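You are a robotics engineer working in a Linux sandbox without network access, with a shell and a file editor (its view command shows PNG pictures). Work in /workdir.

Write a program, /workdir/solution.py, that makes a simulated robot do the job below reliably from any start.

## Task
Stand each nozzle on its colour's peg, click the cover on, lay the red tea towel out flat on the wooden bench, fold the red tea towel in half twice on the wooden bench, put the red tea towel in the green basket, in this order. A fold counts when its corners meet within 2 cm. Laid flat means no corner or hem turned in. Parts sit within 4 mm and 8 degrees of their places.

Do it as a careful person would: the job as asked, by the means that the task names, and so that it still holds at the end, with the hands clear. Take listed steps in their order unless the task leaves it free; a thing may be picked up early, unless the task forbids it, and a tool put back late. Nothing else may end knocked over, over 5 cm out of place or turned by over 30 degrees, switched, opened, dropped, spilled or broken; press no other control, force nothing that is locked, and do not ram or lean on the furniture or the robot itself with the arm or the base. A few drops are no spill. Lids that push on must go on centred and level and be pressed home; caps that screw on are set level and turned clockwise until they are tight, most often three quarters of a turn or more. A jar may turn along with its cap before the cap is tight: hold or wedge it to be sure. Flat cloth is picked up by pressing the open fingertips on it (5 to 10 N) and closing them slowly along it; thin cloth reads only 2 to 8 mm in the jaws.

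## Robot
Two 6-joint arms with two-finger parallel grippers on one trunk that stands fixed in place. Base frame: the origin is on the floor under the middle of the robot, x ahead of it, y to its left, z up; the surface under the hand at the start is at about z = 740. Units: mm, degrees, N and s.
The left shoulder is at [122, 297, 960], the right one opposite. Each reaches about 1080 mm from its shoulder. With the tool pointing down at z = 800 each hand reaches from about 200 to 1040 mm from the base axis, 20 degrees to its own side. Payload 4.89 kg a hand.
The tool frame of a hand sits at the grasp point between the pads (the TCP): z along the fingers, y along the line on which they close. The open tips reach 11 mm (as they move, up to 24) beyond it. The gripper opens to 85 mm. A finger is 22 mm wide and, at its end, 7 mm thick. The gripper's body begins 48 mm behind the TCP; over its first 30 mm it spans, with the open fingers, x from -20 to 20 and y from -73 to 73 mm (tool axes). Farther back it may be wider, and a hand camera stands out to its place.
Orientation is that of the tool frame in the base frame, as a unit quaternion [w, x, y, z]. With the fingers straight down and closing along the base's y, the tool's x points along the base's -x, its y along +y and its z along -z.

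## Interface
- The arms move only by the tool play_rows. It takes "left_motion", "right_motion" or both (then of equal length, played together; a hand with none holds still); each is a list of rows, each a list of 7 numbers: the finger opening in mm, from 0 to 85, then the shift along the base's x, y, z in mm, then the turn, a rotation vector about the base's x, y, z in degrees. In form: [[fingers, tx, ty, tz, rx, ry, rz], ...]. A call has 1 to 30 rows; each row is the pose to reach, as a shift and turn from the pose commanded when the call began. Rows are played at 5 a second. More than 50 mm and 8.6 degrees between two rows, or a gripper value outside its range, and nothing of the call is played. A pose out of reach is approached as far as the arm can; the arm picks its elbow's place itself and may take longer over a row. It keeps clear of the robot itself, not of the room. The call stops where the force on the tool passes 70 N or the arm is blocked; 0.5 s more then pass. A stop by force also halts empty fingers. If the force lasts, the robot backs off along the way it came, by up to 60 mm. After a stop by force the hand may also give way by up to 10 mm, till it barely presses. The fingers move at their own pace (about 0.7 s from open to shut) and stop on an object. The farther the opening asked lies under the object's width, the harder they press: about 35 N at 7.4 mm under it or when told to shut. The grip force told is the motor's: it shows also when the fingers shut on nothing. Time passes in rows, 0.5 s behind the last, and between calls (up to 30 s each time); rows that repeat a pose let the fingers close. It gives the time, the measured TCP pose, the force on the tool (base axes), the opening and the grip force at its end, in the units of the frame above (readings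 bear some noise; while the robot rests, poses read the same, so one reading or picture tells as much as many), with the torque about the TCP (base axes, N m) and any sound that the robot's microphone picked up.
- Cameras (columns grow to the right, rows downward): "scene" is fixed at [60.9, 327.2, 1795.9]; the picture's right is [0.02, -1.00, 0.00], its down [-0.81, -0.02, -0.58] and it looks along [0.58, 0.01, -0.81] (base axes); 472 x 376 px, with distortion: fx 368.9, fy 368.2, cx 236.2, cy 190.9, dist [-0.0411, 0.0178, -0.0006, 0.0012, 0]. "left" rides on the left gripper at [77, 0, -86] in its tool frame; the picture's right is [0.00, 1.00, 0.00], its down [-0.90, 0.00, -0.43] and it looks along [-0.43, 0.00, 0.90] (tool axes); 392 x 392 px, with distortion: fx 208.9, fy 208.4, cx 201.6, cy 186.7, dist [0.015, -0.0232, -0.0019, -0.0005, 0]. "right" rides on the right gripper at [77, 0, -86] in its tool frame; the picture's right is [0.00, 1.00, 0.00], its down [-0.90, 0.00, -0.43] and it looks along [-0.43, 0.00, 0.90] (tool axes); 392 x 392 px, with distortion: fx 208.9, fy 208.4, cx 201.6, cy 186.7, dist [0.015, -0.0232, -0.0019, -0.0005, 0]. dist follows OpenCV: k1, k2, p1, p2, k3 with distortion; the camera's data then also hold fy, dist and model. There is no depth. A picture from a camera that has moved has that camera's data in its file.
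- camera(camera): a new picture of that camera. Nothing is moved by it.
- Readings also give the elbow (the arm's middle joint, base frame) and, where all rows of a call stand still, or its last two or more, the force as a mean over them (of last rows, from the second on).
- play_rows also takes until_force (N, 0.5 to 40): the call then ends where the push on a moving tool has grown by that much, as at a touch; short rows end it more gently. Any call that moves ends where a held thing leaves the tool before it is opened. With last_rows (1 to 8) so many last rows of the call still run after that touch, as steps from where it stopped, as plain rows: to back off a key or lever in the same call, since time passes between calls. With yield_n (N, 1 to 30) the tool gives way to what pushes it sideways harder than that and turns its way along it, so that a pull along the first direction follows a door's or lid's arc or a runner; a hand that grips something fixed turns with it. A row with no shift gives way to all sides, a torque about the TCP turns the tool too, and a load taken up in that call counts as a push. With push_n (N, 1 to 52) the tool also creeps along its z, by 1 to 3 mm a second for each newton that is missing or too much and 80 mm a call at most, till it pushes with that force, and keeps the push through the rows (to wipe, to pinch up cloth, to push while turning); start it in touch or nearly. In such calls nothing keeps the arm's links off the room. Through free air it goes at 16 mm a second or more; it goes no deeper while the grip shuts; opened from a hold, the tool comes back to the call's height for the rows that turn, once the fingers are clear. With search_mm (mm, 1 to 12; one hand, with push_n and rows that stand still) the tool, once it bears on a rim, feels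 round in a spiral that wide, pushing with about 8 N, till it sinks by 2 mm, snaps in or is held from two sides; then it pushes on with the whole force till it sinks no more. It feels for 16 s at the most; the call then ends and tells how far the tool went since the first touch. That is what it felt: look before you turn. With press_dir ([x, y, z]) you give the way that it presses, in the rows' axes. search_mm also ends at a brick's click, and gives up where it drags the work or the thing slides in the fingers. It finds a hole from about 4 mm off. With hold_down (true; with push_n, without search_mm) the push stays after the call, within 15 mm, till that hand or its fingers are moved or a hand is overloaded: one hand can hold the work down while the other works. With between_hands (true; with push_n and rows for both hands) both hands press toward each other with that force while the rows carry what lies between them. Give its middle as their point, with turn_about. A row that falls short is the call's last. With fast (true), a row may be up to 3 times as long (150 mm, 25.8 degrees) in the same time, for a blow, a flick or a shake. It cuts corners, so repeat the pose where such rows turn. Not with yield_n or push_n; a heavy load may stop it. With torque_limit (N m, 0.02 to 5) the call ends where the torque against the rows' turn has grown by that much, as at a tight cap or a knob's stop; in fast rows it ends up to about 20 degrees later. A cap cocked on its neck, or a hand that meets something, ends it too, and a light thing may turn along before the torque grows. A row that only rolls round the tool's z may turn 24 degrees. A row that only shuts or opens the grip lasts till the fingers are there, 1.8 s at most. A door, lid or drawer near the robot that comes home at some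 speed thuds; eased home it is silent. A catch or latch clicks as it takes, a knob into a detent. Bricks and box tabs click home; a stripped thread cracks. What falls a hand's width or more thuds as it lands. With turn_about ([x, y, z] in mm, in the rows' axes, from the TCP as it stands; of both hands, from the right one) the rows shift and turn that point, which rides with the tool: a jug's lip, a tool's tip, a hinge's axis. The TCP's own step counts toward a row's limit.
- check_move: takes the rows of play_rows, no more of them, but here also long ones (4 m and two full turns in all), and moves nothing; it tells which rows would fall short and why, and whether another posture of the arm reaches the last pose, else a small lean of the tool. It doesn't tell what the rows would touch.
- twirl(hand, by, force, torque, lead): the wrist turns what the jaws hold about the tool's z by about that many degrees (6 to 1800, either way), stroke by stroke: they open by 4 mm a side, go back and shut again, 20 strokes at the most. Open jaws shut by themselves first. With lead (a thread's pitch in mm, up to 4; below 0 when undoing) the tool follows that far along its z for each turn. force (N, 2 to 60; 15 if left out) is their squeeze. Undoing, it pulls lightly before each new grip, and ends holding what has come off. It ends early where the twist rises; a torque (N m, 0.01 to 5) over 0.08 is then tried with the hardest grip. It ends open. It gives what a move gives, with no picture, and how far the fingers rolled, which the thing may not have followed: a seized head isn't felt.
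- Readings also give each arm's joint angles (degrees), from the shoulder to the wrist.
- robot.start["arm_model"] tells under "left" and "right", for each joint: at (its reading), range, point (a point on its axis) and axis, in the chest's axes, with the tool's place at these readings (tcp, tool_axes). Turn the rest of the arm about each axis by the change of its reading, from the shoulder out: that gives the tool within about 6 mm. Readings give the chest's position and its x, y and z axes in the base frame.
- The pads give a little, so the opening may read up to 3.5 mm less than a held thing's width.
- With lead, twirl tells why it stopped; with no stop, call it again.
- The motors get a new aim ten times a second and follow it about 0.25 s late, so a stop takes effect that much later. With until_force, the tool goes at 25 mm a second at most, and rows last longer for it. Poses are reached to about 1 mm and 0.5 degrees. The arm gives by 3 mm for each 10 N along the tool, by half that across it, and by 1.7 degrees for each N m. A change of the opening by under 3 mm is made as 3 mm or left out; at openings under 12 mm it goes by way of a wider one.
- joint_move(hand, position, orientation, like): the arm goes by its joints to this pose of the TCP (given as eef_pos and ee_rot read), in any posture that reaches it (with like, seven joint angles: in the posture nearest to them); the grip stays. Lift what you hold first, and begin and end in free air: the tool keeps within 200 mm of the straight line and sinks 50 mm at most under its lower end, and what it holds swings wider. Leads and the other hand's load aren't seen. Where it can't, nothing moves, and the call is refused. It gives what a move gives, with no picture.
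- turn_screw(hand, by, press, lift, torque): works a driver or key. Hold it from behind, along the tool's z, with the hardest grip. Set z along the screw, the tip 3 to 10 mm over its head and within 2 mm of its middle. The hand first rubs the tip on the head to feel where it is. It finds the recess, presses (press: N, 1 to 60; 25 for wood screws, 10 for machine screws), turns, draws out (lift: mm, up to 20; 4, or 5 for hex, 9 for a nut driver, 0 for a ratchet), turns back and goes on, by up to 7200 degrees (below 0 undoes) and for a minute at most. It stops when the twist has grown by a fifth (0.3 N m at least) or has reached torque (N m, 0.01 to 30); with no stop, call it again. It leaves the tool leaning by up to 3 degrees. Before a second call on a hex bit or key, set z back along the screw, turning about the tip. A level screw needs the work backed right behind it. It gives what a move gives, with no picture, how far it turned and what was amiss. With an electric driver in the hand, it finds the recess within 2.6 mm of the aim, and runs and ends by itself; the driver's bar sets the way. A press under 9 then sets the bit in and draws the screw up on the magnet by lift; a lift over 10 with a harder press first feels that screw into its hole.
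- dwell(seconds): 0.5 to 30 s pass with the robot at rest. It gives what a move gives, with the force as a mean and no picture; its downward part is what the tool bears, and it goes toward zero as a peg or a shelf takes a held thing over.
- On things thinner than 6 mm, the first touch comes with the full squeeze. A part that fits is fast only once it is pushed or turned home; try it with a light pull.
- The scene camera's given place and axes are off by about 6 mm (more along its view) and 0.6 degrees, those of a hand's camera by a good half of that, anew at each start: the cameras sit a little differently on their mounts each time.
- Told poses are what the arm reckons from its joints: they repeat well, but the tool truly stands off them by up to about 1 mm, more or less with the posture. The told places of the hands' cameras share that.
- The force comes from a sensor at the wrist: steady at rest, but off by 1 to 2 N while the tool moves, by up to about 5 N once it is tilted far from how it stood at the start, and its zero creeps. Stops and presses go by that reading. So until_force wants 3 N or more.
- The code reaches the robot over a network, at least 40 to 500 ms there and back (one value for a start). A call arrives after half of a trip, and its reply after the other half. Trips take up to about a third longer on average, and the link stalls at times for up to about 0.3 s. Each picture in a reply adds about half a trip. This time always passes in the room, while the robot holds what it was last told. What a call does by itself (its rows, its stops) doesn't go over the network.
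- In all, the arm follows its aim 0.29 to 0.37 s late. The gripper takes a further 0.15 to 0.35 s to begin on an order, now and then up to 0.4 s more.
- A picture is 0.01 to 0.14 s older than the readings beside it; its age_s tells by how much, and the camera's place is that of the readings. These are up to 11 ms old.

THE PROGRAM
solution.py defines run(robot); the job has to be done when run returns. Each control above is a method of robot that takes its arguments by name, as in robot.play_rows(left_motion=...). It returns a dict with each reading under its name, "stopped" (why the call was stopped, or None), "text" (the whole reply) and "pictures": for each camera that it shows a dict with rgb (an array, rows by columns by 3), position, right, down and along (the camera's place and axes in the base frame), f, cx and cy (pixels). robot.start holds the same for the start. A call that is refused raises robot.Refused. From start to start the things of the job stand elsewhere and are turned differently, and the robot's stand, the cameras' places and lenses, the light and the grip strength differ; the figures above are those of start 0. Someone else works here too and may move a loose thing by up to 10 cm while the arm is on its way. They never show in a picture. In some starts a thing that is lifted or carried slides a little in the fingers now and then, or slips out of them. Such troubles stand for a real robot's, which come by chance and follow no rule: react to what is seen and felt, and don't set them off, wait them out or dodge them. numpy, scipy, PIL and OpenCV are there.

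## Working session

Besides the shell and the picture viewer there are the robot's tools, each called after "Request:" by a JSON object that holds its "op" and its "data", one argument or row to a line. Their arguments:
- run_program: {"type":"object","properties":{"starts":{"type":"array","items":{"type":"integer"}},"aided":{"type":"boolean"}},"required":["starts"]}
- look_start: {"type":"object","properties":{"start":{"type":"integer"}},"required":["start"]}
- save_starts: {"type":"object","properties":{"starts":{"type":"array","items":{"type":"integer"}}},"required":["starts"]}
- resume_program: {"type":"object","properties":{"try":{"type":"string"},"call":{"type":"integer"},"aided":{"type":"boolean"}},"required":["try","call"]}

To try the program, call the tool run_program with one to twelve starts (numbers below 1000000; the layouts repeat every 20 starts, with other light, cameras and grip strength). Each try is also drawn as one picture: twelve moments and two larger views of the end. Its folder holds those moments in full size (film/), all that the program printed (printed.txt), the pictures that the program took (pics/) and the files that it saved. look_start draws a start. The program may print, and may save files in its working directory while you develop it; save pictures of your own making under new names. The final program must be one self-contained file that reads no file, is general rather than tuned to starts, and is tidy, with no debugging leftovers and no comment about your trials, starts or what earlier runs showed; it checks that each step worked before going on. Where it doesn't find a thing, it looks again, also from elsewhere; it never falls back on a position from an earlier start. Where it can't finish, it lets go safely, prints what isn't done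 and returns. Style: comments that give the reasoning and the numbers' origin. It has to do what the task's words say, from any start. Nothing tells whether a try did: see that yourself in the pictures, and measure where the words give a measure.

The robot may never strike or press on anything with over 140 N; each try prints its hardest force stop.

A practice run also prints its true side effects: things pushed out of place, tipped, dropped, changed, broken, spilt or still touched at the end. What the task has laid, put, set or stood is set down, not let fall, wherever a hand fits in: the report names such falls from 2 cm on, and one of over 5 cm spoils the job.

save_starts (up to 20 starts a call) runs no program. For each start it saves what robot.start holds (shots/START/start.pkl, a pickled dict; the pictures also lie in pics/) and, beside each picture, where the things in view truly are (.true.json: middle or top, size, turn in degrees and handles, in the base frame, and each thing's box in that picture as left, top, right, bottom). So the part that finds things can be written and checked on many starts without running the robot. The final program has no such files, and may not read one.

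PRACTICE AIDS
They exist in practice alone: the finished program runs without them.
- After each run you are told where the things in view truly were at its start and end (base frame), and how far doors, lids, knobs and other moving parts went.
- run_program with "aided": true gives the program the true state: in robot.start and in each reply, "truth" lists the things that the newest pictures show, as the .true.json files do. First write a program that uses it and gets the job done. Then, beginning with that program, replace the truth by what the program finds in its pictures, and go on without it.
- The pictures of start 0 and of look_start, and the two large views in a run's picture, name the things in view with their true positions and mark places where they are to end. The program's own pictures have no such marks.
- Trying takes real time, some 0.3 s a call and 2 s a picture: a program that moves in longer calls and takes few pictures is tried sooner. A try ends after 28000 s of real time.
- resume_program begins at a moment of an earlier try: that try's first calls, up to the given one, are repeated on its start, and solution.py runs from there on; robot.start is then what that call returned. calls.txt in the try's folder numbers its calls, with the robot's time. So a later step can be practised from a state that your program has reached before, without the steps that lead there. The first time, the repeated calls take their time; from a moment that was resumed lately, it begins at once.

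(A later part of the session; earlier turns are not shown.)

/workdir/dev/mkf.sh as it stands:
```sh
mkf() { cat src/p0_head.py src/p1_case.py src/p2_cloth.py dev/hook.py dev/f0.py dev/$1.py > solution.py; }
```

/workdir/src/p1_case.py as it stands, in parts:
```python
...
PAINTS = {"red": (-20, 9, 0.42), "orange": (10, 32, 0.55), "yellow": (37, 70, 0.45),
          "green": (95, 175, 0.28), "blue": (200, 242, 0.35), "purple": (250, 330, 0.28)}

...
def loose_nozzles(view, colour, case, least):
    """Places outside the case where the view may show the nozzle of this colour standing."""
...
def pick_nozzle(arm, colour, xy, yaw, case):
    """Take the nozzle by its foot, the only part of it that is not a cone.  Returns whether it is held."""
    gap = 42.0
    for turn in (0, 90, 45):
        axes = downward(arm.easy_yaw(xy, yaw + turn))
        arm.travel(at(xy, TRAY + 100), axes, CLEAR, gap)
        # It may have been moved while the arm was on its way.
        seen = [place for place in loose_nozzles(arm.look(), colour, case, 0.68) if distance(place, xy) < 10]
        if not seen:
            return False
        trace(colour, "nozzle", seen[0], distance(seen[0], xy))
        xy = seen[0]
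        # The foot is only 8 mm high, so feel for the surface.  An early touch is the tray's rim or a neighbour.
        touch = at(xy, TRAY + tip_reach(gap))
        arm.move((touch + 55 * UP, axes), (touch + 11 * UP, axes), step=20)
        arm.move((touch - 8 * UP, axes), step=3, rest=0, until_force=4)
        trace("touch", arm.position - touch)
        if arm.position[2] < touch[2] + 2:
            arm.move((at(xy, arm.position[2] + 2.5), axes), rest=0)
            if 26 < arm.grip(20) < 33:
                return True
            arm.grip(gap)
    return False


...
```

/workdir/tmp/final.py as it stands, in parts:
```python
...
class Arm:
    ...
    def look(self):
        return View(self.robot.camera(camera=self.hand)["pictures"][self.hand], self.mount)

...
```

```bash
cd /workdir && cat src/p3_towel.py
```

```text
# ----------------------------------------------------------------------------------------- handling the towel

OVERHANG = 19.0       # a hem this far over the bench's edge only sags; from 28 mm on it hangs down
PINCH_GAP = 40.0
TIP_ROOM = 2.0        # kept between the fingertips and the edge
LEVEL = 15.0          # pitch of a hand that takes a hem from the front
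CLOTH_GAP = 0.8       # empty jaws read 0, one layer from 1.2 mm
DOUBLE_GAP = 2.0      # a hem reads about 1.6 mm, and two on each other 2.4
TRAY_ROOM = 30.0      # kept free between towel and tray, since the first fold pushes the towel that far


class Bench:
    """The arm at work on the free stretch of bench between the tray and the basket.  Places are in the zone's axes."""

    def __init__(self, arm, case):
        self.arm = arm
        self.zone = self.find_edge(case.centre)
        self.case = self.zone.to_local(case.centre)
        self.basket_shift = 0.0       # how far the hand has slid the basket along the edge

    # Looking

    def find_edge(self, case):
        """Find the towel, and from it the bench's edge and the tray's side.  Returns axes with their origin there."""
        arm = self.arm
        for place in sorted(search_places(arm), key=lambda xy: -distance(xy, arm.axis)):
            try:
                towel = Towel(self.plan_from(Zone.seen_from(place, arm.outward(place))))
                centre = towel.zone.to_base(towel.centre)
                # The edge lies somewhere between the robot and the towel.
                zones = [Zone.seen_from(centre - back * unit(centre - arm.axis), arm.outward(centre)) for back in (170, 260)]
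                plans = [Plan(self.plan_from(zone).view, zones[0]) for zone in zones]
                point, inward = front_edge(plans, centre, case, arm.axis)
                zone = Zone(point, inward)
                zone = Zone(zone.to_base([zone.to_local(case)[0] + 235, 0]), inward)
                plan = self.plan_from(zone)
                zone = Zone(*refine_edge(plan, zone.origin, inward))
                return Zone(zone.origin, zone.inward, tray_side(plan, plan.zone.to_local(case)))
            except Failed:
                continue
        raise Failed("the towel and the bench's edge were not found")

    def plan_from(self, zone):
        view = self.arm.look_down_on(zone.to_base(zone.LOOKOUT), OVERVIEW, zone.along, gap=85, height=OVERVIEW)
        return Plan(view, zone)

    def towel(self):
        view = self.arm.look_down_on(self.zone.to_base(Zone.LOOKOUT), OVERVIEW, self.zone.along, 85, CLEAR + 60)
        return Towel(Plan(view, self.zone))

    def basket(self):
        """The basket lies beyond the arm's reach with the fingers down, so the camera is tipped toward it."""
        for stand in ([50, 210], [90, 130], [20, 290]):
            self.arm.travel(at(self.zone.to_base(stand), OVERVIEW), downward(self.zone.along, 22), CLEAR + 60, gap=85)
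            try:
                return Basket(self.arm.look(), self.zone)
            except Failed:
                continue
        raise Failed("the basket was not found")

    def make_room(self):
        """Slide the basket aside if the flat towel needs the room, and centre the axes on the towel's place."""
        basket = self.basket()
        middle = self.zone.tray + TRAY_ROOM + WIDTH / 2
        for _ in range(3):
            push = middle + WIDTH / 2 + 12 - basket.near
            trace("room", self.zone.tray, basket.near, push)
            if push < 5:
                break
            basket = self.shift_basket(basket, push)
        self.zone = Zone(self.zone.to_base([middle, 0]), self.zone.inward, self.zone.tray - middle)
        self.case -= [middle, 0]

    def shift_basket(self, basket, by):
        """Slide the empty basket along the edge with the fingertips pressed on its floor.  Returns it as it then stands."""
        spot = basket.centre - 55 * basket.crosswise - 30 * basket.lengthwise
        self.slide(spot, spot + [by, 0], basket.crosswise, force=10, height=14)
        moved = self.basket()
        self.basket_shift += moved.centre[0] - basket.centre[0]
        return moved

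    def push_basket(self, basket, by):
        """Push the basket away from outside, with both open fingers against its near wall."""
        wall = basket.centre - BASKET_SIZE[0] / 2 * basket.crosswise
        axes = downward(*self.upright([wall + [by, 0]], basket.crosswise))
        self.arm.travel(*self.touching(wall - [25, 0], 15, axes, 85), CLEAR + 20, 85)
        self.arm.move(self.touching(wall + [by - 5, 0], 15, axes, 85), step=5, until_force=15)
        self.arm.go((self.arm.commanded - 60 * axes[:, 2], None), rest=0)
        self.basket_shift += self.basket().centre[0] - basket.centre[0]

    # Working from above

    def upright(self, spots, facing):
        """Heading and lean for a hand that faces this way of the zone (or the opposite) and reaches all the spots."""
        arm, places = self.arm, self.zone.to_base(spots)
        farthest = places[np.argmax(distance(places, arm.axis))]
        yaw, outward = arm.easy_yaw(farthest, heading(facing @ self.zone.axes)), arm.outward(farthest)
        # The arm reaches 900 mm with the fingers down, and some 100 mm more with them leaning outward.
        lean = np.interp(distance(farthest, arm.axis), [880, 925, 970, 1010], [0, 12, 24, 35])
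        if lean:
            # Both tips touch only if the hand leans along its own heading, which must then be near the arm's.
            off = np.clip(yaw - outward, lean - 60, 60 - lean)
            return outward + off, min(lean / np.cos(np.radians(off)), 38)
        # The camera hangs barely higher than the cover's knob.
        cameras = places - CAMERA_AHEAD * direction(yaw)
        if distance(self.zone.to_local(cameras), self.case).min() < 60:
            yaw = outward + np.clip(wrap(yaw + 180 - outward), -150, 150)
        return yaw, 0.0

    def touching(self, spot, height, axes, gap=0.0):
        """The pose in which the lowest edge of the fingertips (22 mm wide) is this high over the spot."""
        tips = at(self.zone.to_base(spot), BENCH + height + 11 * abs(axes[2, 0]))
        return tips - tip_reach(gap) * axes[:, 2], axes

    def press(self, rows, force):
        """Play rows while pressing down.  What the sensor reads in free air, most of all with a leaning hand, is added."""
        self.arm.play(rows, push_n=float(force + np.clip(self.arm.force[2], -2, 5)), press_dir=[0, 0, -1])

    def slide(self, spot, goal, facing, turn=0.0, gap=85.0, force=5, height=7):
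        """Press the fingertips on a spot and slide it to the goal; the cloth holds to them and slips on the wood.

        `turn` counts from the zone's first axis toward its second.
        """
        arm, spot, goal = self.arm, np.asarray(spot, float), np.asarray(goal, float)
        yaw, lean = self.upright([spot, goal], facing)
        if abs(turn) > 90:
            yaw = arm.outward(self.zone.to_base(spot)) + wrap(yaw - turn / 2 - arm.outward(self.zone.to_base(spot)), 180) + turn / 2
        arm.travel(*self.touching(spot, height, downward(yaw, lean), gap), CLEAR + 20, gap)
        count = int(np.clip(max(distance(spot, goal) / 10, abs(turn) / 7) + 1, 2, 26))
        shares = [0] * 3 + list(np.linspace(0, 1, count + 1))
        rows = [(gap, *self.touching(spot + (goal - spot) * share, height, downward(yaw - turn * share, lean), gap))
                for share in shares]
        self.press(rows, force)
        trace("slide", spot, goal, turn, lean, arm.reply["stopped"], arm.force, arm.position - rows[-1][1])
        arm.go((arm.commanded + 45 * UP, None), rest=0)

    def spot_toward(self, towel, way, gap, facing):
        """The spot farthest along `way` at which both fingertips land on the towel, on the bench and off the case."""
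        spots = self.zone.points(towel.plan.cloth)[::3]
        tips = spots[:, None] + np.outer([-1, 1], left_of(facing)) * (gap / 2 + 4)
        good = (towel.inside(tips).min(axis=1) > 6) & (towel.inside(spots) > 11) & (tips[..., 1].min(axis=1) > 12)
        good &= (distance(spots, self.case) > 115) & (distance(self.zone.to_base(spots), self.arm.axis) < 1010)
        if not good.any():
            raise Failed("the towel lies out of reach")
        return spots[good][np.argmax(spots[good] @ way)]

    def pull(self, spot, goal, facing, lift=15):
        """Pinch the cloth up at a spot and draw it low over the bench to the goal.  Returns whether it came along."""
        arm = self.arm
        axes = downward(*self.upright([spot], facing))
        arm.travel(*self.touching(spot, 8, axes, PINCH_GAP), CLEAR + 20, PINCH_GAP)
        gaps = [PINCH_GAP] * 4 + list(np.arange(PINCH_GAP - 7, 4, -7)) + [0] * 3
        self.press([(gap, arm.commanded, axes) for gap in gaps], 7)
        arm.go(self.touching(spot, lift, axes), rest=0)
        held = arm.gap > CLOTH_GAP
        if held:
            axes = downward(*self.upright([goal], direction(self.zone.along - (heading(axes[:, 1]) - 90))))
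            held = arm.go(self.touching(goal, lift, axes), self.touching(goal, 5, axes), step=25, rest=0)
        trace("pull", spot, goal, held, arm.gap)
        here, axes = arm.commanded, arm.axes
        arm.play([(PINCH_GAP - 8, here + rise * UP, axes) for rise in (0, 0, 0, 0, 15, 40, 80)])
        return held

    def draw_side(self, start, goal):
        """Slide the side that runs anticlockwise from one corner to the next onto a new place, leading the rest."""
        def spot(ends):
            return ends.mean(axis=0) + 45 * left_of(unit(ends[1] - ends[0]))
        turn = wrap(heading(goal[1] - goal[0]) - heading(start[1] - start[0]))
        self.slide(spot(start), spot(goal), left_of(unit(start[1] - start[0])), np.clip(turn, -30, 30))

    def draw_in(self, towel, middle):
        """Bring a towel wholly onto the bench, led by its rear hem, since cloth cannot be pushed far."""
        for _ in range(3):
            if towel.corners[:2, 1].min() > 0:
                break
            half = distance(*towel.corners[2:]) / 2
            rear = towel.corners[2:, 1].mean() - towel.corners[:2, 1].min() + 22
            self.draw_side(towel.corners[2:], np.array([[middle + half, rear], [middle - half, rear]]))
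            towel = self.towel()
        return towel

    # Working from the front

    def tips(self, spot, height, pitch, yaw=0.0, skew=0.0, roll=0.0):
        """The pose with the shut fingertips this high over a spot, pointing inward and `pitch` degrees down."""
        axes = sideways(self.zone.inward + yaw, pitch, skew, roll)
        return at(self.zone.to_base(spot), BENCH + height) - tip_reach(0) * axes[:, 2], axes

    def steep(self, spot, height, yaw):
        """The same with the fingers as near upright as the arm's reach allows."""
        poses = [self.tips(spot, height, pitch, yaw) for pitch in range(90, 59, -3)]
        return next((pose for pose in poses if self.arm.reaches(*pose)), poses[-1])

    def way_to_front(self, along, roll=0.0):
        """From above to a level hand in front of the bench; the wrist rolls on the way."""
        return [self.tips((along, -60), 200, 90), self.tips((along, -60), 140, 55, roll=roll / 2),
                self.tips((along, -70), 60, LEVEL, roll=roll)]

    def easy_skew(self, along, skew):
        """The skew nearest to the wanted one at which the wrist keeps 15 mm to spare from the robot's body."""
        for skew in np.arange(skew, -20, -4):
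            if self.arm.can_go(*self.way_to_front(along), *[self.tips((along - 15, b), 0, LEVEL, 0, skew) for b in (-60, 10)]):
                break
        return skew

    def take_hem(self, along, skew=0.0, roll=0.0, scoop=False):
        """Take the overhanging hem by its faces, with the fingertips just off the edge.

        Returns where the tips are.  If they shut on nothing the hand goes back up and None is returned.
        """
        arm, spot = self.arm, np.array([along, -TIP_ROOM - 11 * abs(np.sin(np.radians(skew)))])
        arm.go(*self.way_to_front(along, roll), gap=60, rest=0)
        arm.go(*[self.tips(spot - [0, back], 0, LEVEL, 0, skew, roll) for back in (65, 0)], step=20)
        if scoop:
            # The lower finger first lifts the droop out of the hem, or its corner would snap downward in the grip.
            rows = [(45, 0), (40, 0), (40, 0)] + [(40, rise) for rise in (6, 12, 18, 24, 24)]
            rows += [(gap, 8 + max(gap / 2 - 4, 0)) for gap in (34, 28, 22, 16, 10, 0, 0, 0)]
        else:
            rows = [(gap, 0) for gap in (45, 30, 20, 10, 0, 0, 0)]
        arm.play([(gap, *self.tips(spot, height, LEVEL, 0, skew, roll)) for gap, height in rows])
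        trace("hem", along, arm.gap, arm.force)
        if arm.gap > (DOUBLE_GAP if scoop else CLOTH_GAP):
            return spot
        self.let_go(40, roll)
        return None

    def let_go(self, gap=14.0, roll=0.0):
        """Open a little, draw the fingers straight back off the hem and return to the upright hand."""
        arm = self.arm
        arm.grip(gap)
        back = arm.commanded - 50 * unit(arm.axes[:, 2] * [1, 1, 0]) + 3 * UP
        arm.go((back, None), step=15, rest=0)
        arm.go(*self.way_to_front(self.zone.to_local(back)[0], roll)[::-1], rest=0)


# ----------------------------------------------------------------------------------------------- laying it flat

FLAT = [0, LENGTH / 2 + 12] + CORNERS * [WIDTH / 2, LENGTH / 2]      # where the corners are to lie


def worst_corner(towel):
    """How far a corner lies from that of the whole rectangle."""
    whole = towel.centre + CORNERS * [WIDTH / 2, LENGTH / 2] @ np.array([towel.crosswise, towel.lengthwise])
    return distance(towel.corners, whole).max()


def missing(towel):
    """By how much the shortest hem falls short.  Even a narrow hem that is rolled under takes 10 mm off its neighbour."""
    return (np.tile([WIDTH, LENGTH], 2) - distance(towel.corners, np.roll(towel.corners, -1, axis=0))).max()


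def is_flat(towel):
    trace("flat?", towel.share * 100, worst_corner(towel), missing(towel))
    return towel.share > 0.975 and worst_corner(towel) < 15 and missing(towel) < 7 and towel.corners[:, 1].min() > -3


def spread(bench, towel, overhangs):
    """Pull each corner outward.  The front ones go over the edge, where what is tucked under falls open."""
    for index, signs in enumerate(CORNERS):
        goal = FLAT[index] - 19 * signs - [0, overhangs[index] + 31 if index < 2 else 32]
        way = unit(signs)
        if index < 2:
            # A pinch can miss, so it is tried with the fingers closing along the diagonal and along each hem.
            for facing in (way, np.array([0.0, 1.0]), np.array([1.0, 0.0])):
                held = bench.pull(bench.spot_toward(towel, way, PINCH_GAP, facing), goal, facing)
                towel = bench.towel()
                if held:
                    break
        elif distance(*towel.corners[2:]) < WIDTH - 10:
            bench.slide(bench.spot_toward(towel, way, 0, way), goal, direction(60), gap=0)
            towel = bench.towel()
    return towel


def smooth(bench, towel):
    """Draw out the side that lags most behind its place.  Sliding frees the wrinkles that friction holds."""
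    sides = [[index, (index + 1) % 4] for index in range(4)]
    lags = [(towel.corners[side] - FLAT[side]).mean(axis=0) @ left_of(unit(FLAT[side[1]] - FLAT[side[0]]))
            for side in sides]
    side = sides[np.argmax(lags)]
    trace("lags", np.array(lags))
    bench.draw_side(towel.corners[side], FLAT[side] - 6 * left_of(unit(FLAT[side[1]] - FLAT[side[0]])))
    return bench.towel()


def lay_flat(bench):
    """Pull the corners out and smooth the towel, until the whole rectangle shows."""
    towel = bench.towel()
    for attempt in range(5):
        if attempt or towel.share < 0.9:
            towel = spread(bench, towel, (70, 70) if attempt else (25, 65))
        for count in range(7):
            if is_flat(towel):
                return towel
            # Sliding does not bring out a corner that is turned in; another round over the edge does.
            if towel.share < 0.7 or count > 1 and worst_corner(towel) > 24:
                break
            towel = smooth(bench, towel)
    raise Failed("the towel could not be laid flat")
```

```bash
cd /workdir && cat src/p4_fold.py src/p5_basket.py src/p6_run.py
```

```text
# ------------------------------------------------------------------------------------------------------ folding
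#
# One hand cannot hold a whole hem straight, but it can hold half of one.  So the front hem is doubled first; hung from
# there the towel falls into its first fold, and the same hold then carries that end over for the second.

HOLD = 49.0       # a doubled hem is held this far from its corners: farther and they splay, nearer and the crease flops
STRIP, PACK = np.array([WIDTH / 2, LENGTH]), np.array([WIDTH / 2, LENGTH / 2])


def fold_path(start, goal, top, end):
    """Spots, heights and shares of the way for carrying an edge over: up a quarter ellipse and straight down.

    A rounder descent would peel up too much cloth, and the slack would spring forward when it is let go.
    """
    shares = np.linspace(0, 1, 13)[1:]
    ahead = np.where(shares < 0.5, (1 - np.cos(np.pi * shares)) / 2, shares)
    heights = np.where(shares < 0.5, top * np.sin(np.pi * shares), np.interp(shares, [0.5, 1], [top, end]))
    return list(zip(start + np.outer(ahead, goal - start), heights, shares))


def hanging_tilt(size, hold=HOLD):
    """Cloth held off its middle hangs with its centre under the fingers, turned by this angle."""
    return heading([size[1] / 2 - OVERHANG, size[0] / 2 - hold])


def front_corners(towel):
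    """The flat towel's front corners, told from its sides and rear hem, since they sag where they overhang."""
    sides = [towel.side(sign, 40, 160) for sign in (-1, 1)]
    fronts = towel.corners[:1:-1, 1] - (LENGTH + 1) * towel.lengthwise[1]
    return np.array([foot + inward * front / inward[1] for (foot, inward), front in zip(sides, fronts)])


def far_corner_out(bench, towel):
    """Slide the towel until its far front corner stands out over the edge.  Returns the front corners.

    The near corner stays on the edge, since turning the other one over will drag it some 8 mm out.
    """
    for _ in range(7):
        front, rear = front_corners(towel), towel.corners[2:]
        slant, lag = 12 - (front[0, 1] - front[1, 1]), front[1, 1] + 17
        trace("front", front.ravel())
        if abs(slant) > 5:
            shift = np.array([slant, max(6, 4 - lag)])
            bench.draw_side(rear, rear + shift + np.outer([-1, 1], [0, slant / 2]))
        elif lag < -2.5:
            bench.draw_side(rear, rear + [0, 8 - lag])
        elif lag > 2.5:
            bench.draw_side(front, front - [0, lag + 2])
        else:
            break
        towel = bench.towel()
    return front_corners(towel)


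def corner_seen(bench, view, sign):
    """The near (-1) or far (1) front corner in a view from the front.

    Seen 60 degrees from above, an overhanging hem seems to stand out as far as it would if it did not droop.
    """
    outline = Towel(Plan(view, bench.zone, depth=50), least=0.01).outline
    outline = outline[outline[:, 1] < 14]
    if len(outline) < 30:
        raise Failed("the towel's hem was not found")
    tip = outline[np.argmax(outline @ [sign, -1.5])]
    offsets = (outline - tip) * [-sign, 1]
    side = outline[(abs(offsets[:, 0]) < 7) & (abs(offsets[:, 1] - 9) < 5), 0]
    hem = outline[(abs(offsets[:, 0] - 13) < 8) & (abs(offsets[:, 1]) < 8), 1]
    return np.array([np.median(side) if len(side) else tip[0], np.median(hem) if len(hem) else tip[1]])


def turn_corner_over(bench, front):
    """Take the far front corner and turn it over, like a page, onto the near one."""
    arm, tips = bench.arm, bench.tips
    view = arm.look_down_on(bench.zone.to_base(front[1] - [40, 80]), BENCH + 75, bench.zone.along, 60, CLEAR + 60)
    far = corner_seen(bench, view, 1)
    trace("far", far, front[1])
    far[1] = (far[1] + 2 * front[1, 1]) / 3
    arm.go((arm.commanded + 90 * UP, None), rest=0)
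    skew = bench.easy_skew(front[0, 0], 8)
    start = bench.take_hem(far[0] - 20, roll=-180)
    if start is None:
        return False
    rel(bench, 'far')
    mirrored = (start - far) * [-1, 1] + [-3, 0.5]
    # The turn drags the near corner some 18 mm ahead of it and 8 mm outward, so the hand stops short and looks.
    goal = front[0] + mirrored + [2, 2]
    held = arm.go(*[tips(spot, height, np.interp(share, [0.7, 1], [LEVEL, 45]), skew * share, roll=-180 * (1 - share))
                    for spot, height, share in fold_path(start, goal, 105, 35)], step=25, rest=2)
    # It looks twice and no more, since a towel that slides along with the hand cannot be caught up with.
    corner = corner_seen(bench, arm.look(), -1)
    trace("hover", corner, corner + mirrored - goal)
    held &= arm.go(tips(corner + mirrored, 33, 45, skew), step=10, rest=2)
    corner = corner_seen(bench, arm.look(), -1)
    goal = corner + mirrored
    held &= arm.go(tips(goal, 15, 20, skew), step=10)
    trace("turned", skew, mirrored, corner, held, arm.gap)
    snap('turned'); spread_now(bench.zone, 'held')
    bench.let_go(16)
    return held


def doubled_hem(bench):
    """Slide the half-turned towel until its hem stands out as it should.  Returns the place to hold and its direction.

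    The front corners droop, so they are told from the near side and the rear hem, which still lie flat.
    """
    for count in range(5):
        towel = bench.towel()
        foot, inward = towel.side(-1, 90, 370)
        sideward = -left_of(inward)
        across, reach = (towel.outline - foot) @ sideward, (towel.outline - foot) @ inward
        rear = foot + inward * (np.median(reach[(abs(across - 40) < 25) & (reach > 300)]) - 1.5)
        hold = rear - LENGTH * inward + (across[reach < 40].min() + 1 + HOLD) * sideward
        lag = hold[1] + 20
        trace("cone", rear, inward * 57.3, hold, across[reach < 40].min())
        if count == 4 or -7 < lag < 5:
            break
        if lag > 0:
            spot = hold + 50 * inward + 10 * sideward
            bench.slide(spot, spot - (lag + 3) * inward, sideward, gap=50)
        else:
            spot = rear - 70 * inward + 60 * sideward
            bench.slide(spot, spot + (2 - lag) * inward, sideward, gap=50)
    # The side is bowed a little, so it leans 3 degrees when the hem is square.
    return hold, direction(heading(inward) + 3)


def hang_and_draw_in(bench, start, skew, askew, end):
    """Let the towel hang from the doubled hem, then draw it in over the edge, which sweeps both layers straight."""
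    tips, lane, tilt = bench.tips, end[0], hanging_tilt(STRIP)
    # The hand stays flatter than the rising cloth, or the upper corner would be pulled back over the fingers.
    lift = [tips(start + [0, 8], 30, LEVEL, 0, skew), tips(start + [0, 33], 100, LEVEL, 0, askew)]
    lift += [tips((lane, inward), height, pitch, 0, askew)
             for inward, height, pitch in [(60, 280, 30), (40, LENGTH + 24, 55), (-50, LENGTH + 24, 90)]]
    draw = [tips((lane, inward), 40, 90, 0, askew) for inward in (-50, 20)]
    draw += [bench.steep((lane, inward), height, tilt) for inward, height in [(100, 30), (end[1] - 30, 30), (end[1], 12)]]
    held = bench.arm.go(*lift, step=25, rest=3)
    rel(bench, 'hang')
    held = held and bench.arm.go(*draw, step=20, rest=5)
    rel(bench, 'drawn')
    return held


def carry_over(bench, start, depth):
    """Carry the strip's held end in an arch onto its free end, which the camera measures from the top."""
    arm, tilt = bench.arm, hanging_tilt(STRIP)
    goal = start - (LENGTH - 2 * depth) * direction(90 - tilt)
    rise = fold_path(start, goal, 165, 0)[:6]
    held = arm.go(*[bench.steep(spot, 12 + height, tilt) for spot, height, _ in rise], step=25, rest=2)
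    strip = Towel(Plan(arm.look(), bench.zone))
    foot, inward = strip.side(-1, 45, 150)
    lying = strip.outline[strip.outline[:, 1] < 100]
    across, reach = (lying - foot) @ -left_of(inward), (lying - foot) @ inward
    width, end = np.median(across[across > 100]), np.median(reach[(abs(across - HOLD) < 25) & (reach < 80)])
    trace("free end", foot, inward * 57.3, width, end)
    # The top layers creep some 7 mm inward when they are let go, and 5 mm more when the towel is laid in the basket.
    goal = foot + inward * (end + depth - 12) - left_of(inward) * (width / 2 - 71 + HOLD)
    fall = fold_path(start, goal + 15 * inward, 177, 22)[6:] + [(goal, 17, 1)]
    held &= arm.go(*[bench.tips(spot, height, np.interp(share, [0.5, 0.95], [90, 25]), 90 - heading(inward))
                     for spot, height, share in fall], step=25, rest=2)
    trace("goal", goal); rel(bench, 'down')
    bench.let_go(12)
    return held


def fold_once_through(bench, towel):
    """Make both folds in the flat towel."""
    for _ in range(3):
        if turn_corner_over(bench, far_corner_out(bench, bench.draw_in(towel, 0))):
            break
        towel = lay_flat(bench)
    else:
        raise Failed("the towel's corner could not be turned over")
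    for _ in range(3):
        hold, inward = doubled_hem(bench)
        along, square = hold[0] - hold[1] * inward[0], 90 - heading(inward)
        skew = bench.easy_skew(along, square)
        start = bench.take_hem(along, skew, scoop=True)
        if start is not None:
            break
    else:
        raise Failed("the doubled hem could not be taken")
    rel(bench, 'held')
    depth = start[1] - hold[1]
    trace("hem skew", skew, square, depth)
    end = np.array([bench.zone.tray + 125, LENGTH - depth + 5])
    if not (hang_and_draw_in(bench, start, skew, skew - square, end) and carry_over(bench, end, depth)):
        raise Failed("the towel slipped out while it was being folded")


def is_folded(pack):
    """A corner that misses the others by 20 mm makes the outline about 12 mm longer or 8 mm wider."""
    trace("pack", pack.length, pack.width); spread_now(pack.zone, 'folded')
    return abs(pack.length - 222) < 12 and abs(pack.width - 149) < 8


def fold_twice(bench, towel):
    fold_once_through(bench, towel)
    return is_folded(bench.towel())


# ------------------------------------------------------------------------------------------------------- basket

GRIP = 30.0       # the folded towel is held this near its corners, so that they cannot part
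SKEW = 30.0       # and with the fingers turned toward its middle, which also spares the arm's reach
TILT = hanging_tilt(PACK, GRIP)


def way_down(bench, centre, lengthwise, skew):
    """Poses that lay the hanging towel down round `centre`, far end first.

    At the end the hand is steep enough for its body to clear the basket's rim.
    """
    yaw = 90 - heading(lengthwise) + TILT
    return [bench.tips(centre + ahead * direction(90 - yaw), height, pitch, yaw, skew - TILT) for ahead, height, pitch in
            [(80, 300, 20), (100, 250, 20), (90, 210, 20), (50, 165, 25), (-65, 62, 50), (-100, 29, 55)]]


def way_into(bench, basket, skew, shift=0.0):
    """The way down into the basket, or None if it is out of reach.  The floor has 29 mm to spare round the towel."""
    centre = basket.centre + [shift, 0] - 14 * basket.crosswise - 8 * basket.lengthwise
    poses = way_down(bench, centre, basket.lengthwise, skew)
    return poses if all(bench.arm.reaches(*pose) for pose in poses) else None


def fetch_basket(bench):
    """Slide the basket back to its place, or as little nearer as the arm needs."""
    basket = bench.basket()
    for _ in range(3):
        back = 10 - bench.basket_shift if bench.basket_shift > 25 else 0
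        shift = next((by for by in back - np.arange(0, 150, 5) if way_into(bench, basket, SKEW - 3, by)), None)
        trace("fetch", bench.basket_shift, shift)
        if shift is None:
            break
        if shift == 0:
            return basket
        # Another 5 mm cover the error of the next look.
        basket = bench.shift_basket(basket, shift - 5)
    raise Failed("the basket could not be brought within reach")


def open_end_out(bench, basket):
    """Slide the folded towel until its open end stands out over the edge.  Returns the place to hold and its direction."""
    pack = bench.towel()
    # The robot's body leaves more room for a skewed hand farther along the edge.
    here, last = pack.corners[0, 0] + GRIP, basket.near - 19 - PACK[0] + GRIP
    along = next((along for along in np.arange(here, last, 20) if bench.easy_skew(along - 5, SKEW) == SKEW), last)
    if along > here + 15:
        spot = pack.centre + 25 * pack.crosswise
        bench.slide(spot, spot + [along - here, 0], pack.crosswise, 90 - heading(pack.lengthwise))
        pack = bench.towel()
    length = None
    for count in range(4):
        foot, inward = pack.side(-1, 20, 150)
        sideward = -left_of(inward)
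        across, reach = (pack.outline - foot) @ sideward, (pack.outline - foot) @ inward
        # The end droops once it overhangs, so from then on it is told from the fold at the rear.
        rear = np.median(reach[(abs(across - 50) < 25) & (reach > 120)])
        length = length or rear - np.percentile(reach[(abs(across - 35) < 20) & (reach < reach.min() + 40)], 30)
        hold = foot + inward * (rear - length) + GRIP * sideward
        trace("open end", hold, inward * 57.3, length)
        if count == 3 or hold[1] < 1 - OVERHANG:
            break
        spot = hold + 55 * inward + 45 * sideward
        bench.slide(spot, spot - [0, hold[1] + OVERHANG + 3], inward, 90 - heading(inward))
        pack = bench.towel()
    return hold, inward


def carry_to_basket(bench, basket):
    """Take the folded towel by its corners and lay it in the basket, or back on the bench if that has been moved away."""
    arm, tips = bench.arm, bench.tips
    hold, inward = open_end_out(bench, basket)
    square = 90 - heading(inward)
    skew = bench.easy_skew(hold[0], SKEW + square)
    start = bench.take_hem(hold[0], skew)
    if start is None:
        return
    rel(bench, 'held')
    # The wrist is nearly straight here and its joints swing fast, so the hand leaves the edge slowly and unturned.
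    held = arm.go(tips(start, 14, LEVEL, 0, skew), tips(start + [0, 12], 45, LEVEL, 0, skew), step=10, rest=0)
    skew -= square
    lift = [tips(start + ahead * direction(90 - square - TILT), height, pitch, square + TILT, skew - TILT)
            for ahead, height, pitch in [(45, 110, 20), (110, 210, 30), (150, 300, 30)]]
    # From here the camera sees the basket on both sides of the hanging towel.
    lookouts = [tips(basket.centre - [back, 0], 300, 70, 0, skew - TILT) for back in (165, 200, 235, 270)]
    if not (held and arm.go(*lift, next((pose for pose in lookouts if arm.reaches(*pose)), lookouts[-1]), step=20, rest=3)):
        return
    try:
        poses = way_into(bench, Basket(arm.look(), bench.zone), skew)
    except Failed:
        poses = None
    trace("carry", skew, square, poses is not None)
    poses = poses or way_down(bench, np.array([bench.zone.tray + 110, 135]), direction(90), skew)
    if arm.go(poses[0], step=20, rest=5):
        arm.go(*poses[1:], step=15)
    rel(bench, 'down')
    arm.grip(16)
    back = arm.commanded - 45 * arm.axes[:, 2]
    arm.go((back, None), (back + 120 * UP, None), step=15, rest=0)


def put_in_basket(bench):
    for _ in range(3):
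        carry_to_basket(bench, fetch_basket(bench))
        basket = bench.basket()
        towel = Towel(Plan(basket.view, bench.zone, BENCH + 12))
        spread_now(bench.zone, 'END', basket.centre)
        if basket.holds(towel.outline):
            return
        if basket.holds(towel.centre):
            raise Failed("the towel lies on the basket's rim")
    raise Failed("the towel could not be put in the basket")


def return_basket(bench):
    """Leave the basket within 35 mm of where it was found."""
    for _ in range(3):
        if bench.basket_shift > 35:
            bench.shift_basket(bench.basket(), -bench.basket_shift)
        elif bench.basket_shift < -35:
            bench.push_basket(bench.basket(), -bench.basket_shift)


# ------------------------------------------------------------------------------------------------------ the job

def leave(arm, bench):
    """Set down whatever the hand still holds, and lift it clear."""
    if arm.asked_gap < 30 and arm.gap > CLOTH_GAP:
        arm.go((arm.commanded + 25 * UP, None), step=10)
        if bench and bench.zone.to_local(arm.position)[1] < 60:
            # Let go in front of the bench, the towel would fall to the floor.
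            height = max(arm.position[2] - BENCH, 150)
            arm.go((at(arm.position[:2], BENCH + height), None), bench.tips((0, 200), height, 45), step=20)
        arm.move((at(arm.position[:2], BENCH + 15), None), step=5, rest=0, until_force=4)
        arm.grip(min(arm.gap + 14, 85))
        arm.go((arm.commanded - 40 * arm.axes[:, 2], None), step=15)
    arm.go((at(arm.position[:2], max(arm.position[2], CLEAR + 80)), None))


def run(robot):
    arm, bench = Arm(robot, "left"), None
    to_do = ["stand the nozzles on their pegs", "click the cover on", "lay the towel flat", "fold it twice",
             "put it in the basket"]
    try:
        park(Arm(robot, "right"))
        case, cover = stand_nozzles(arm)
        to_do.pop(0)
        case = click_cover(arm, case, cover)
        to_do.pop(0)
        bench = Bench(arm, case)
        bench.make_room()
        towel = lay_flat(bench)
        to_do.pop(0)
        if fold_twice(bench, towel):
            to_do.pop(0)
        put_in_basket(bench)
        to_do.pop()
    except (Failed, robot.Refused) as problem:
        print("Stopped:", problem)
        trace("FAILED", problem)
    for tidy_up in (lambda: leave(arm, bench), lambda: bench and return_basket(bench)):
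        try:
            tidy_up()
        except (Failed, robot.Refused) as problem:
            print("Could not tidy up:", problem)
    print("Not done: " + "; ".join(to_do) if to_do else "Done.")
    trace("TODO", to_do)
```

```bash
cd /workdir && cat dev/nz.py dev/q.py dev/hook.py dev/final.py dev/tab3.py; ls dev runs | head -150; ls shots | head -50
```

```text
from lib import *
import json,re
from PIL import Image
def pic(f):
    d=json.load(open(f)); d['rgb']=np.array(Image.open(f[:-5]+'.png').convert('RGB')); return d
def close_views():
    "(run, colour, view, place) for every close look before a pick"
    for d in sorted(glob.glob('/workdir/runs/09[0-28]_start*')+glob.glob('/workdir/runs/1[0-9][0-9]_start*')):
        T=open(d+'/trace.txt').read()
        m=re.search(r'calibration \[([^\]]*)\]',T)
        if not m: continue
        mount=np.array(m.group(1).split(),float); N=[(c,np.array(xy.split(),float)) for c,xy in re.findall(r'\] (\w+) nozzle \[([^\]]*)\]',T)]
        if d.endswith('098_start44'): N.append(('green',np.array([411,264.])))
        for f in sorted(glob.glob(d+'/pics/*_left.json')):
            j=json.load(open(f))
            if abs(j['position'][2]-TRAY-186)>2: continue
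            xy=np.array(j['position'][:2])-77*unit(j['along'][:2])*-1
            c=[(c,p) for c,p in N if distance(p,xy)<8]
            if c: yield d.split('/')[-1],c[0][0],View(pic(f),mount),c[0][1]
if __name__=='__main__':
  R={c:[] for c in PAINTS}
  for d,c,v,xy in close_views():
    sil=ndimage.binary_erosion(silhouette(v,at(xy,TRAY),NOZZLE[:2]+[(10,14),(30,9.3)])>.5,iterations=2); h=v.hsv()[sil]; mid=np.mean(PAINTS[c][:2])
    sc=max([0]+[a for p,a in (fit_upright(v,b,TRAY,NOZZLE) for b in paint_blobs(v,c)) if distance(p,xy)<12])
    R[c].append([sc,*np.percentile(mid+wrap(h[:,0]-mid),[10,90]),np.percentile(h[:,1],10),np.percentile(h[:,2],10)])
    if sc<.72: print(d,c,np.array(R[c][-1]))
  for c in R: a=np.array(R[c]); print(c,PAINTS[c],len(a),'min',a.min(0),'med',np.median(a,0),'max',a.max(0))
"usage: q.py test 'python list of dicts' : build solution.py and set the queue of variants for the next resumes"
import sys,json,glob,os
n=max(int(os.path.basename(d)[:3]) for d in glob.glob('/workdir/runs/*'))+1
json.dump(dict(first=n,v=eval(sys.argv[2])),open('/workdir/tmp/queue.json','w'))
os.system('cd /workdir; cat src/p*.py dev/hook.py dev/rs.py dev/%s.py > solution.py; python3 -m py_compile solution.py'%sys.argv[1]); print('first',n)


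np.set_printoptions(precision=1, suppress=True, linewidth=200)
import os, sys, pickle
_ARM = []; _N = [0]; _T = {}; _B = {}
def trace(*a):
    def f(x):
        return ('%.2f' % x) if isinstance(x, float) else x
    print('[%.0f]' % (_ARM[0].reply['clock'] if _ARM else 0), *map(f, a), file=open('trace.txt', 'a'))
def start_no():
    return int(os.getcwd().split('start')[-1])
_init = Arm.__init__
def _init2(self, robot, hand):
    _init(self, robot, hand)
    if hand == 'left': _ARM[:] = [self]
Arm.__init__ = _init2
def _look2(self):
    rep = self.robot.camera(camera=self.hand)
    _T.clear(); _T.update({t['name']: t for t in rep.get('truth') or []}); _B.update(_T)
    return View(rep['pictures'][self.hand], self.mount)
Arm.look = _look2
def _dump(view, z, o, tag):
    cv2.imwrite('v%02d.jpg' % _N[0], o)
    pickle.dump(dict(picture=view.picture, mount=_ARM[0].mount, zone=(z.origin, z.inward, z.tray), truth=dict(_T), tag=tag), open('v%02d.pkl' % _N[0], 'wb'))
    _N[0] += 1
_tinit = Towel.__init__
def _tinit2(t, plan, **k):
    _tinit(t, plan, **k); z = plan.zone; tag = sys._getframe(2).f_code.co_name[:9]
    o = plan.rgb[:, :, ::-1].copy(); o[plan.cloth & (t.depth < 1.5)] = (0, 255, 0)
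    px = lambda q: (int(q[1] - z.FIRST[1]), int(q[0] - z.FIRST[0]))
    txt = '%s %.2f' % (tag, t.share); w = _T.get('red tea towel')
    if w:
        c = z.to_local(w['own_corners'])
        for i, q in enumerate(c):
            cv2.circle(o, px(q), 4, (255, 0, 0), -1); cv2.putText(o, str(i), px(q + [-6, 4]), 0, 0.9, (255, 0, 0), 2)
        txt += ' T%.2f z%d' % (w['lies_open'], w['top_z'] - 740)
        trace('TOWEL', _N[0], tag, c.round().astype(int).tolist(), [int(q[2] - 740) for q in w['own_corners']], w['lies_open'], int(w['top_z'] - 740), 'seen %.3f %.0f %.0f' % (t.share, t.length, t.width), t.corners.round().astype(int).tolist())
    else:
        trace('TOWEL', _N[0], tag, 'seen %.3f %.0f %.0f' % (t.share, t.length, t.width), t.corners.round().astype(int).tolist())
    o = o[80:620, 20:660].copy(); cv2.putText(o, txt, (28, 525), 0, 1.1, (0, 255, 255), 2)
    _dump(plan.view, z, o, tag)
Towel.__init__ = _tinit2
_binit = Basket.__init__
def _binit2(b, view, z):
    pickle.dump(dict(picture=view.picture, mount=_ARM[0].mount, zone=(z.origin, z.inward, z.tray), truth=dict(_T)), open('b%03d.pkl' % _ARM[0].reply['clock'], 'wb'))
    _binit(b, view, z); w = _T.get('towel basket'); be = _B.get('wooden bench')
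    trace('BASKET', b.centre, w and b.centre - z.to_local(w['top']), w and wrap(heading(b.lengthwise @ z.axes) - w['yaw'] - 90, 180), 'zone', be and (z.origin - be['top'][:2]) @ direction(np.array([45., -45.])).T, wrap(z.inward), z.tray)
Basket.__init__ = _binit2
def snap(tag, rgb=None):
    "a hand picture into the v series"
    v = _ARM[0].look(); o = cv2.resize(v.rgb[30:361, :, ::-1], (640, 540), interpolation=cv2.INTER_CUBIC)
    cv2.putText(o, tag, (28, 525), 0, 1.1, (0, 255, 255), 2); cv2.imwrite('v%02d.jpg' % _N[0], o)
    pickle.dump(dict(picture=v.picture, mount=_ARM[0].mount, truth=dict(_T), tag=tag), open('v%02d.pkl' % _N[0], 'wb')); _N[0] += 1
    return v
def scene_shot(zone, tag, local=(0, 200)):
    rep = _ARM[0].robot.camera(camera='scene'); p = rep['pictures']['scene']; T = {t['name']: t for t in rep.get('truth') or []}
    w = T.get('red tea towel')
    if w: trace('SCENE', tag, np.c_[zone.to_local(w['own_corners']), np.array(w['own_corners'])[:, 2] - 740].round().astype(int).tolist())
    v = View(p, np.zeros(6)); u, w = v.pixels(at(zone.to_base(local), 780)).astype(int)
    o = cv2.resize(p['rgb'][max(w - 72, 0):w + 72, max(u - 85, 0):u + 85, ::-1], (640, 540), interpolation=cv2.INTER_CUBIC)
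    cv2.putText(o, tag, (28, 525), 0, 1.1, (0, 255, 255), 2)
    cv2.imwrite('v%02d.jpg' % _N[0], o); _N[0] += 1
P = {}
def spread_now(z, tag, origin=0):
    w = _T.get('red tea towel')
    if not w: return
    c = np.array(w['own_corners'])
    trace('SPREAD', tag, '%.0f %.0f' % (distance(c[:, None, :2], c[:, :2]).max(), distance(c[:, None], c).max()), np.c_[z.to_local(c) - origin, c[:, 2] - 740].round().astype(int).tolist(), w['lies_open'], int(w['top_z'] - 740))
_move = Arm.move
def _move2(self, *w, **k):
    st = _move(self, *w, **k); goal = np.asarray(w[-1][0], float)
    if not k.get('until_force') and not k.get('push_n') and k.get('rest', 1) and (st or distance(self.position, goal) > 8):
        trace('SHORT', sys._getframe(2).f_code.co_name, st, self.position - goal, self.reply[self.hand + '_joint angles'], self.reply['text'][-200:].replace('\n', ' '))
    return st
Arm.move = _move2
def rel(bench, tag):
    "true corners from the fingertips, in the zone's axes"
    arm = bench.arm; T = {t['name']: t for c in ('left',) for t in arm.robot.camera(camera=c).get('truth') or []}
    w = T.get('red tea towel'); tip = arm.position + 24 * arm.axes[:, 2]
    if w:
        c = np.array(w['own_corners']) - tip; trace('REL', tag, np.c_[c[:, :2] @ bench.zone.axes.T, c[:, 2]].round().astype(int).tolist())


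def guarded(f):
    def g(robot):
        try: f(robot)
        except Exception:
            import traceback; trace('CRASH', traceback.format_exc()[-500:].replace('\n', ' | '))
    return g

def true_off(xy, name):
    return name in _T and np.array(_T[name]['centre'][:2]) - xy
def true_now(xy, *names):
    _ARM[0].look(); trace('TRUE', *[true_off(xy, n) for n in names])
"build the final solution.py: src without the practice-only statements; report unused names"
import ast,glob,re,sys
src=''.join(open(f).read() for f in sorted(glob.glob('/workdir/src/p*.py')))
DBG={'trace','rel','snap','spread_now','scene_shot','true_now'}
lines=src.split('\n'); drop=set(); tree=ast.parse(src); keep=set()
for n in ast.walk(tree):
    if isinstance(n,ast.Expr) and isinstance(n.value,ast.Call) and getattr(n.value.func,'id','') in DBG: drop|=set(range(n.lineno-1,n.end_lineno))
    elif isinstance(n,ast.stmt): keep.add(n.lineno-1)
assert not drop&keep,[lines[i] for i in drop&keep]
out='\n'.join(l for i,l in enumerate(lines) if i not in drop); tree=ast.parse(out)
assert not re.search(r'\bP\b[.\[]|truth|true_',out)
names=[n for n in ast.walk(tree)]; loads={n.id for n in names if isinstance(n,ast.Name) and isinstance(n.ctx,ast.Load)}|{n.attr for n in names if isinstance(n,ast.Attribute) and isinstance(n.ctx,ast.Load)}
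for n in names:
    if isinstance(n,(ast.FunctionDef,ast.ClassDef)) and n.name not in loads|{'run','__init__'}: print('unused def',n.name)
    if isinstance(n,ast.Attribute) and isinstance(n.ctx,ast.Store) and n.attr not in loads: print('unused attr',n.attr)
    if isinstance(n,ast.Name) and isinstance(n.ctx,ast.Store) and n.id not in loads|{'_'}: print('unused name',n.id)
    if isinstance(n,ast.FunctionDef):
        l={m.id for m in ast.walk(n) if isinstance(m,ast.Name) and isinstance(m.ctx,ast.Load)}
        for m in ast.walk(n):
            k=m.id if isinstance(m,ast.Name) and isinstance(m.ctx,ast.Store) else m.arg if isinstance(m,ast.arg) else None
            if k and k not in l|{'_','self'}: print('unused local',n.name,k)
print('long lines',[i+1 for i,l in enumerate(out.split('\n')) if len(l)>130], len(out.split('\n')),'lines')
open(sys.argv[1] if len(sys.argv)>1 else '/workdir/solution.py','w').write(out)
import sys,glob,re,ast,numpy as np
np.set_printoptions(precision=0,suppress=True,sign=' ')
def corners(l): return np.array(ast.literal_eval(re.search(r'\[\[.*?\]\]',l).group(0)),float)
def vecs(l): return [np.array(m.split(),float) for m in re.findall(r'\[([^\]]*)\]',l)[1:]]
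f=lambda v:'('+','.join('%.0f'%x for x in v)+')'
for r in sys.argv[1:]:
  for d in sorted(glob.glob(f'runs/{r}_start*'),key=lambda d:int(d.split('start')[-1])):
    L=open(d+'/trace.txt').read().split('\n'); out=[]; seen=False
    for i,l in enumerate(L):
        if 'REL far' in l: c=corners(l); out.append('far'+f(c[3,:2])); seen=True
        elif ' turned ' in l: mir,est=vecs(l)[:2]; out.append('mir'+f(mir[1:]))
        elif 'SPREAD held' in l: c=corners(l); out.append('c2'+f(c[2,1:])+' err'+f(est-c[2,:2])+' d'+f(c[3]-c[2]))
        elif 'TOWEL' in l and 'doubled_h' in l and '[[' in l.split('seen')[0]: c=corners(l); z=ast.literal_eval(re.search(r'\]\] (\[.*?\])',l).group(1)); out.append('>'+f([*(c[3]-c[2]),z[3]-z[2]]))
        elif ' cone ' in l: out.append('h%.0f'%vecs(l)[2][1])
        elif '] apart' in l: v=vecs(l); out.append('M%.0f'%(v[1][1]-v[0][1]))
        elif 'REL held' in l and seen: c=corners(l); out.append('grip'+f([c[2,1]])+f(c[3]-c[2])+L[i-1].split()[3]); 
        elif 'REL drawn' in l: c=corners(l); out.append('e'+f((c[1]-c[0])[:2])); seen=False
        elif 'free end' in l: out.append('w%.0f'%float(l.split()[-2]))
        elif '] pack' in l: out.append('p'+f(map(float,l.split()[-2:])))
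        elif 'SPREAD folded' in l or 'SPREAD END' in l: out.append('/'.join(l.split()[3:5]))
    print(d[5:].replace('_start','/').ljust(6),*out)
dev:
at.py
base.py
cal.py
calls.py
cam.py
e1.py
e2.py
e3.py
e4.py
e5.py
e6.py
e7.py
e8.py
edge.py
f0.py
f1.py
f10.py
f2.py
f3.py
f4.py
f5.py
f6.py
f7.py
f8.py
f9.py
final.py
from.py
ft.py
ft.sh
g1.py
g10.py
g11.py
g12.py
g13.py
g2.py
g3.py
g4.py
g5.py
g6.py
g7.py
g8.py
g9.py
grid.py
hook.py
hv.py
kin.py
last.sh
layouts.py
lib.py
mk.sh
mkf.sh
mont.py
nz.py
off.py
old_p3.py
old_p4.py
pics.py
q.py
r1.py
r2.py
rows.py
rs.py
show.py
snaps.py
sum.py
t1.py
t2.py
t3.py
t4.py
t5.py
tab.py
tab2.py
tab3.py
tab4.py
tv.py
v2.sh
vb.sh
vf.sh
vr.sh
zoom.py

runs:
002_start0
003_start0
004_start15
005_start15
006_start15
006_start3
006_start9
007_start15
008_start15
009_start15
010_start15
011_start10
011_start12
011_start17
011_start3
011_start4
011_start7
012_start0
012_start11
012_start2
012_start5
013_start20
013_start25
013_start31
014_start10
014_start12
014_start14
014_start15
014_start17
014_start18
014_start3
014_start4
014_start6
014_start7
014_start8
014_start9
015_start6
016_start6
017_start6
018_start6
019_start6
020_start6
021_start6
022_start6
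023_start6
024_start6
025_start6
026_start6
027_start6
028_start11
028_start16
028_start19
028_start2
028_start3
028_start4
028_start5
028_start6
029_start0
029_start1
029_start11
029_start2
029_start3
029_start5
030_start1
030_start11
030_start2
030_start3
0
1
10
11
12
13
14
15
16
17
18
19
2
3
4
5
6
7
8
9
```

```bash
cd /workdir && python3 - <<'E'
import re
p='src/p1_case.py'; s=open(p).read()
s=s.replace('"green": (95, 175, 0.28)','"green": (78, 175, 0.23)')
s=s.replace('loose_nozzles(arm.look(), colour, case, 0.68)','loose_nozzles(arm.look(), colour, case, 0.56)')
open(p,'w').write(s)
E
cat dev/lib.py; cd dev && time python3 nz.py
```

```text
import pickle,glob,sys,os
_src=''.join(open('/workdir/src/'+f).read() for f in sorted(os.listdir('/workdir/src')) if f.endswith('.py'))
exec(_src)
np.set_printoptions(precision=2, suppress=True, linewidth=200)
def trace(*a): pass
def loadv(f):
    d=pickle.load(open(f,'rb')); return View(d['picture'],d['mount']),d
def tile(ims,n,name='/workdir/tmp/a.png'):
    h,w=ims[0].shape[:2]; M=np.zeros((h*((len(ims)+n-1)//n),w*n,3),np.uint8)
    for k,i in enumerate(ims): M[k//n*h:k//n*h+h,k%n*w:k%n*w+w]=i if i.ndim==3 else i[...,None]
    cv2.imwrite(name,M)
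090_start27 purple [  0.   377.71 386.54   0.03   0.52]
090_start31 red [   0.   -178.94  132.59    0.      1.  ]
092_start29 orange [ 0.7  16.26 21.5   0.5   0.37]
092_start32 orange [ 0.7  11.97 19.48  0.47  0.41]
092_start37 red [  0.   -99.41 -79.82   0.04   0.9 ]
092_start38 blue [  0.71 215.07 224.11   0.32   0.22]
092_start39 orange [ 0.72 15.53 22.44  0.52  0.27]
098_start43 orange [ 0.72 15.31 20.65  0.55  0.26]
098_start44 green [  0.71 101.6  121.85   0.22   0.21]
098_start44 green [  0.71 103.7  122.72   0.22   0.2 ]
red (-20, 9, 0.42) 39 min [   0.   -178.94  -79.82    0.      0.21] med [0.83 1.57 5.8  0.63 0.31] max [  0.91   3.67 132.59   0.67   1.  ]
orange (10, 32, 0.55) 34 min [ 0.7   6.83 19.26  0.2   0.26] med [ 0.78 17.62 21.62  0.61  0.35] max [ 0.85 20.43 22.88  0.72  0.47]
yellow (37, 70, 0.45) 34 min [ 0.75 39.67 43.5   0.49  0.24] med [ 0.88 44.92 48.87  0.61  0.37] max [ 0.92 50.18 53.07  0.66  0.54]
green (78, 175, 0.23) 36 min [  0.71  78.65 116.69   0.22   0.17] med [  0.85 110.37 128.23   0.35   0.23] max [  0.94 128.05 140.22   0.43   0.31]
blue (200, 242, 0.35) 33 min [  0.71 213.18 220.92   0.31   0.18] med [  0.78 217.87 224.11   0.43   0.28] max [  0.94 219.65 230.11   0.58   0.35]
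purple (250, 330, 0.28) 36 min [  0.   262.63 277.95   0.03   0.14] med [  0.82 276.84 295.8    0.35   0.25] max [  0.94 377.71 386.54   0.44   0.52]
real	0m4.788s
user	0m5.189s
sys	0m0.834s
```

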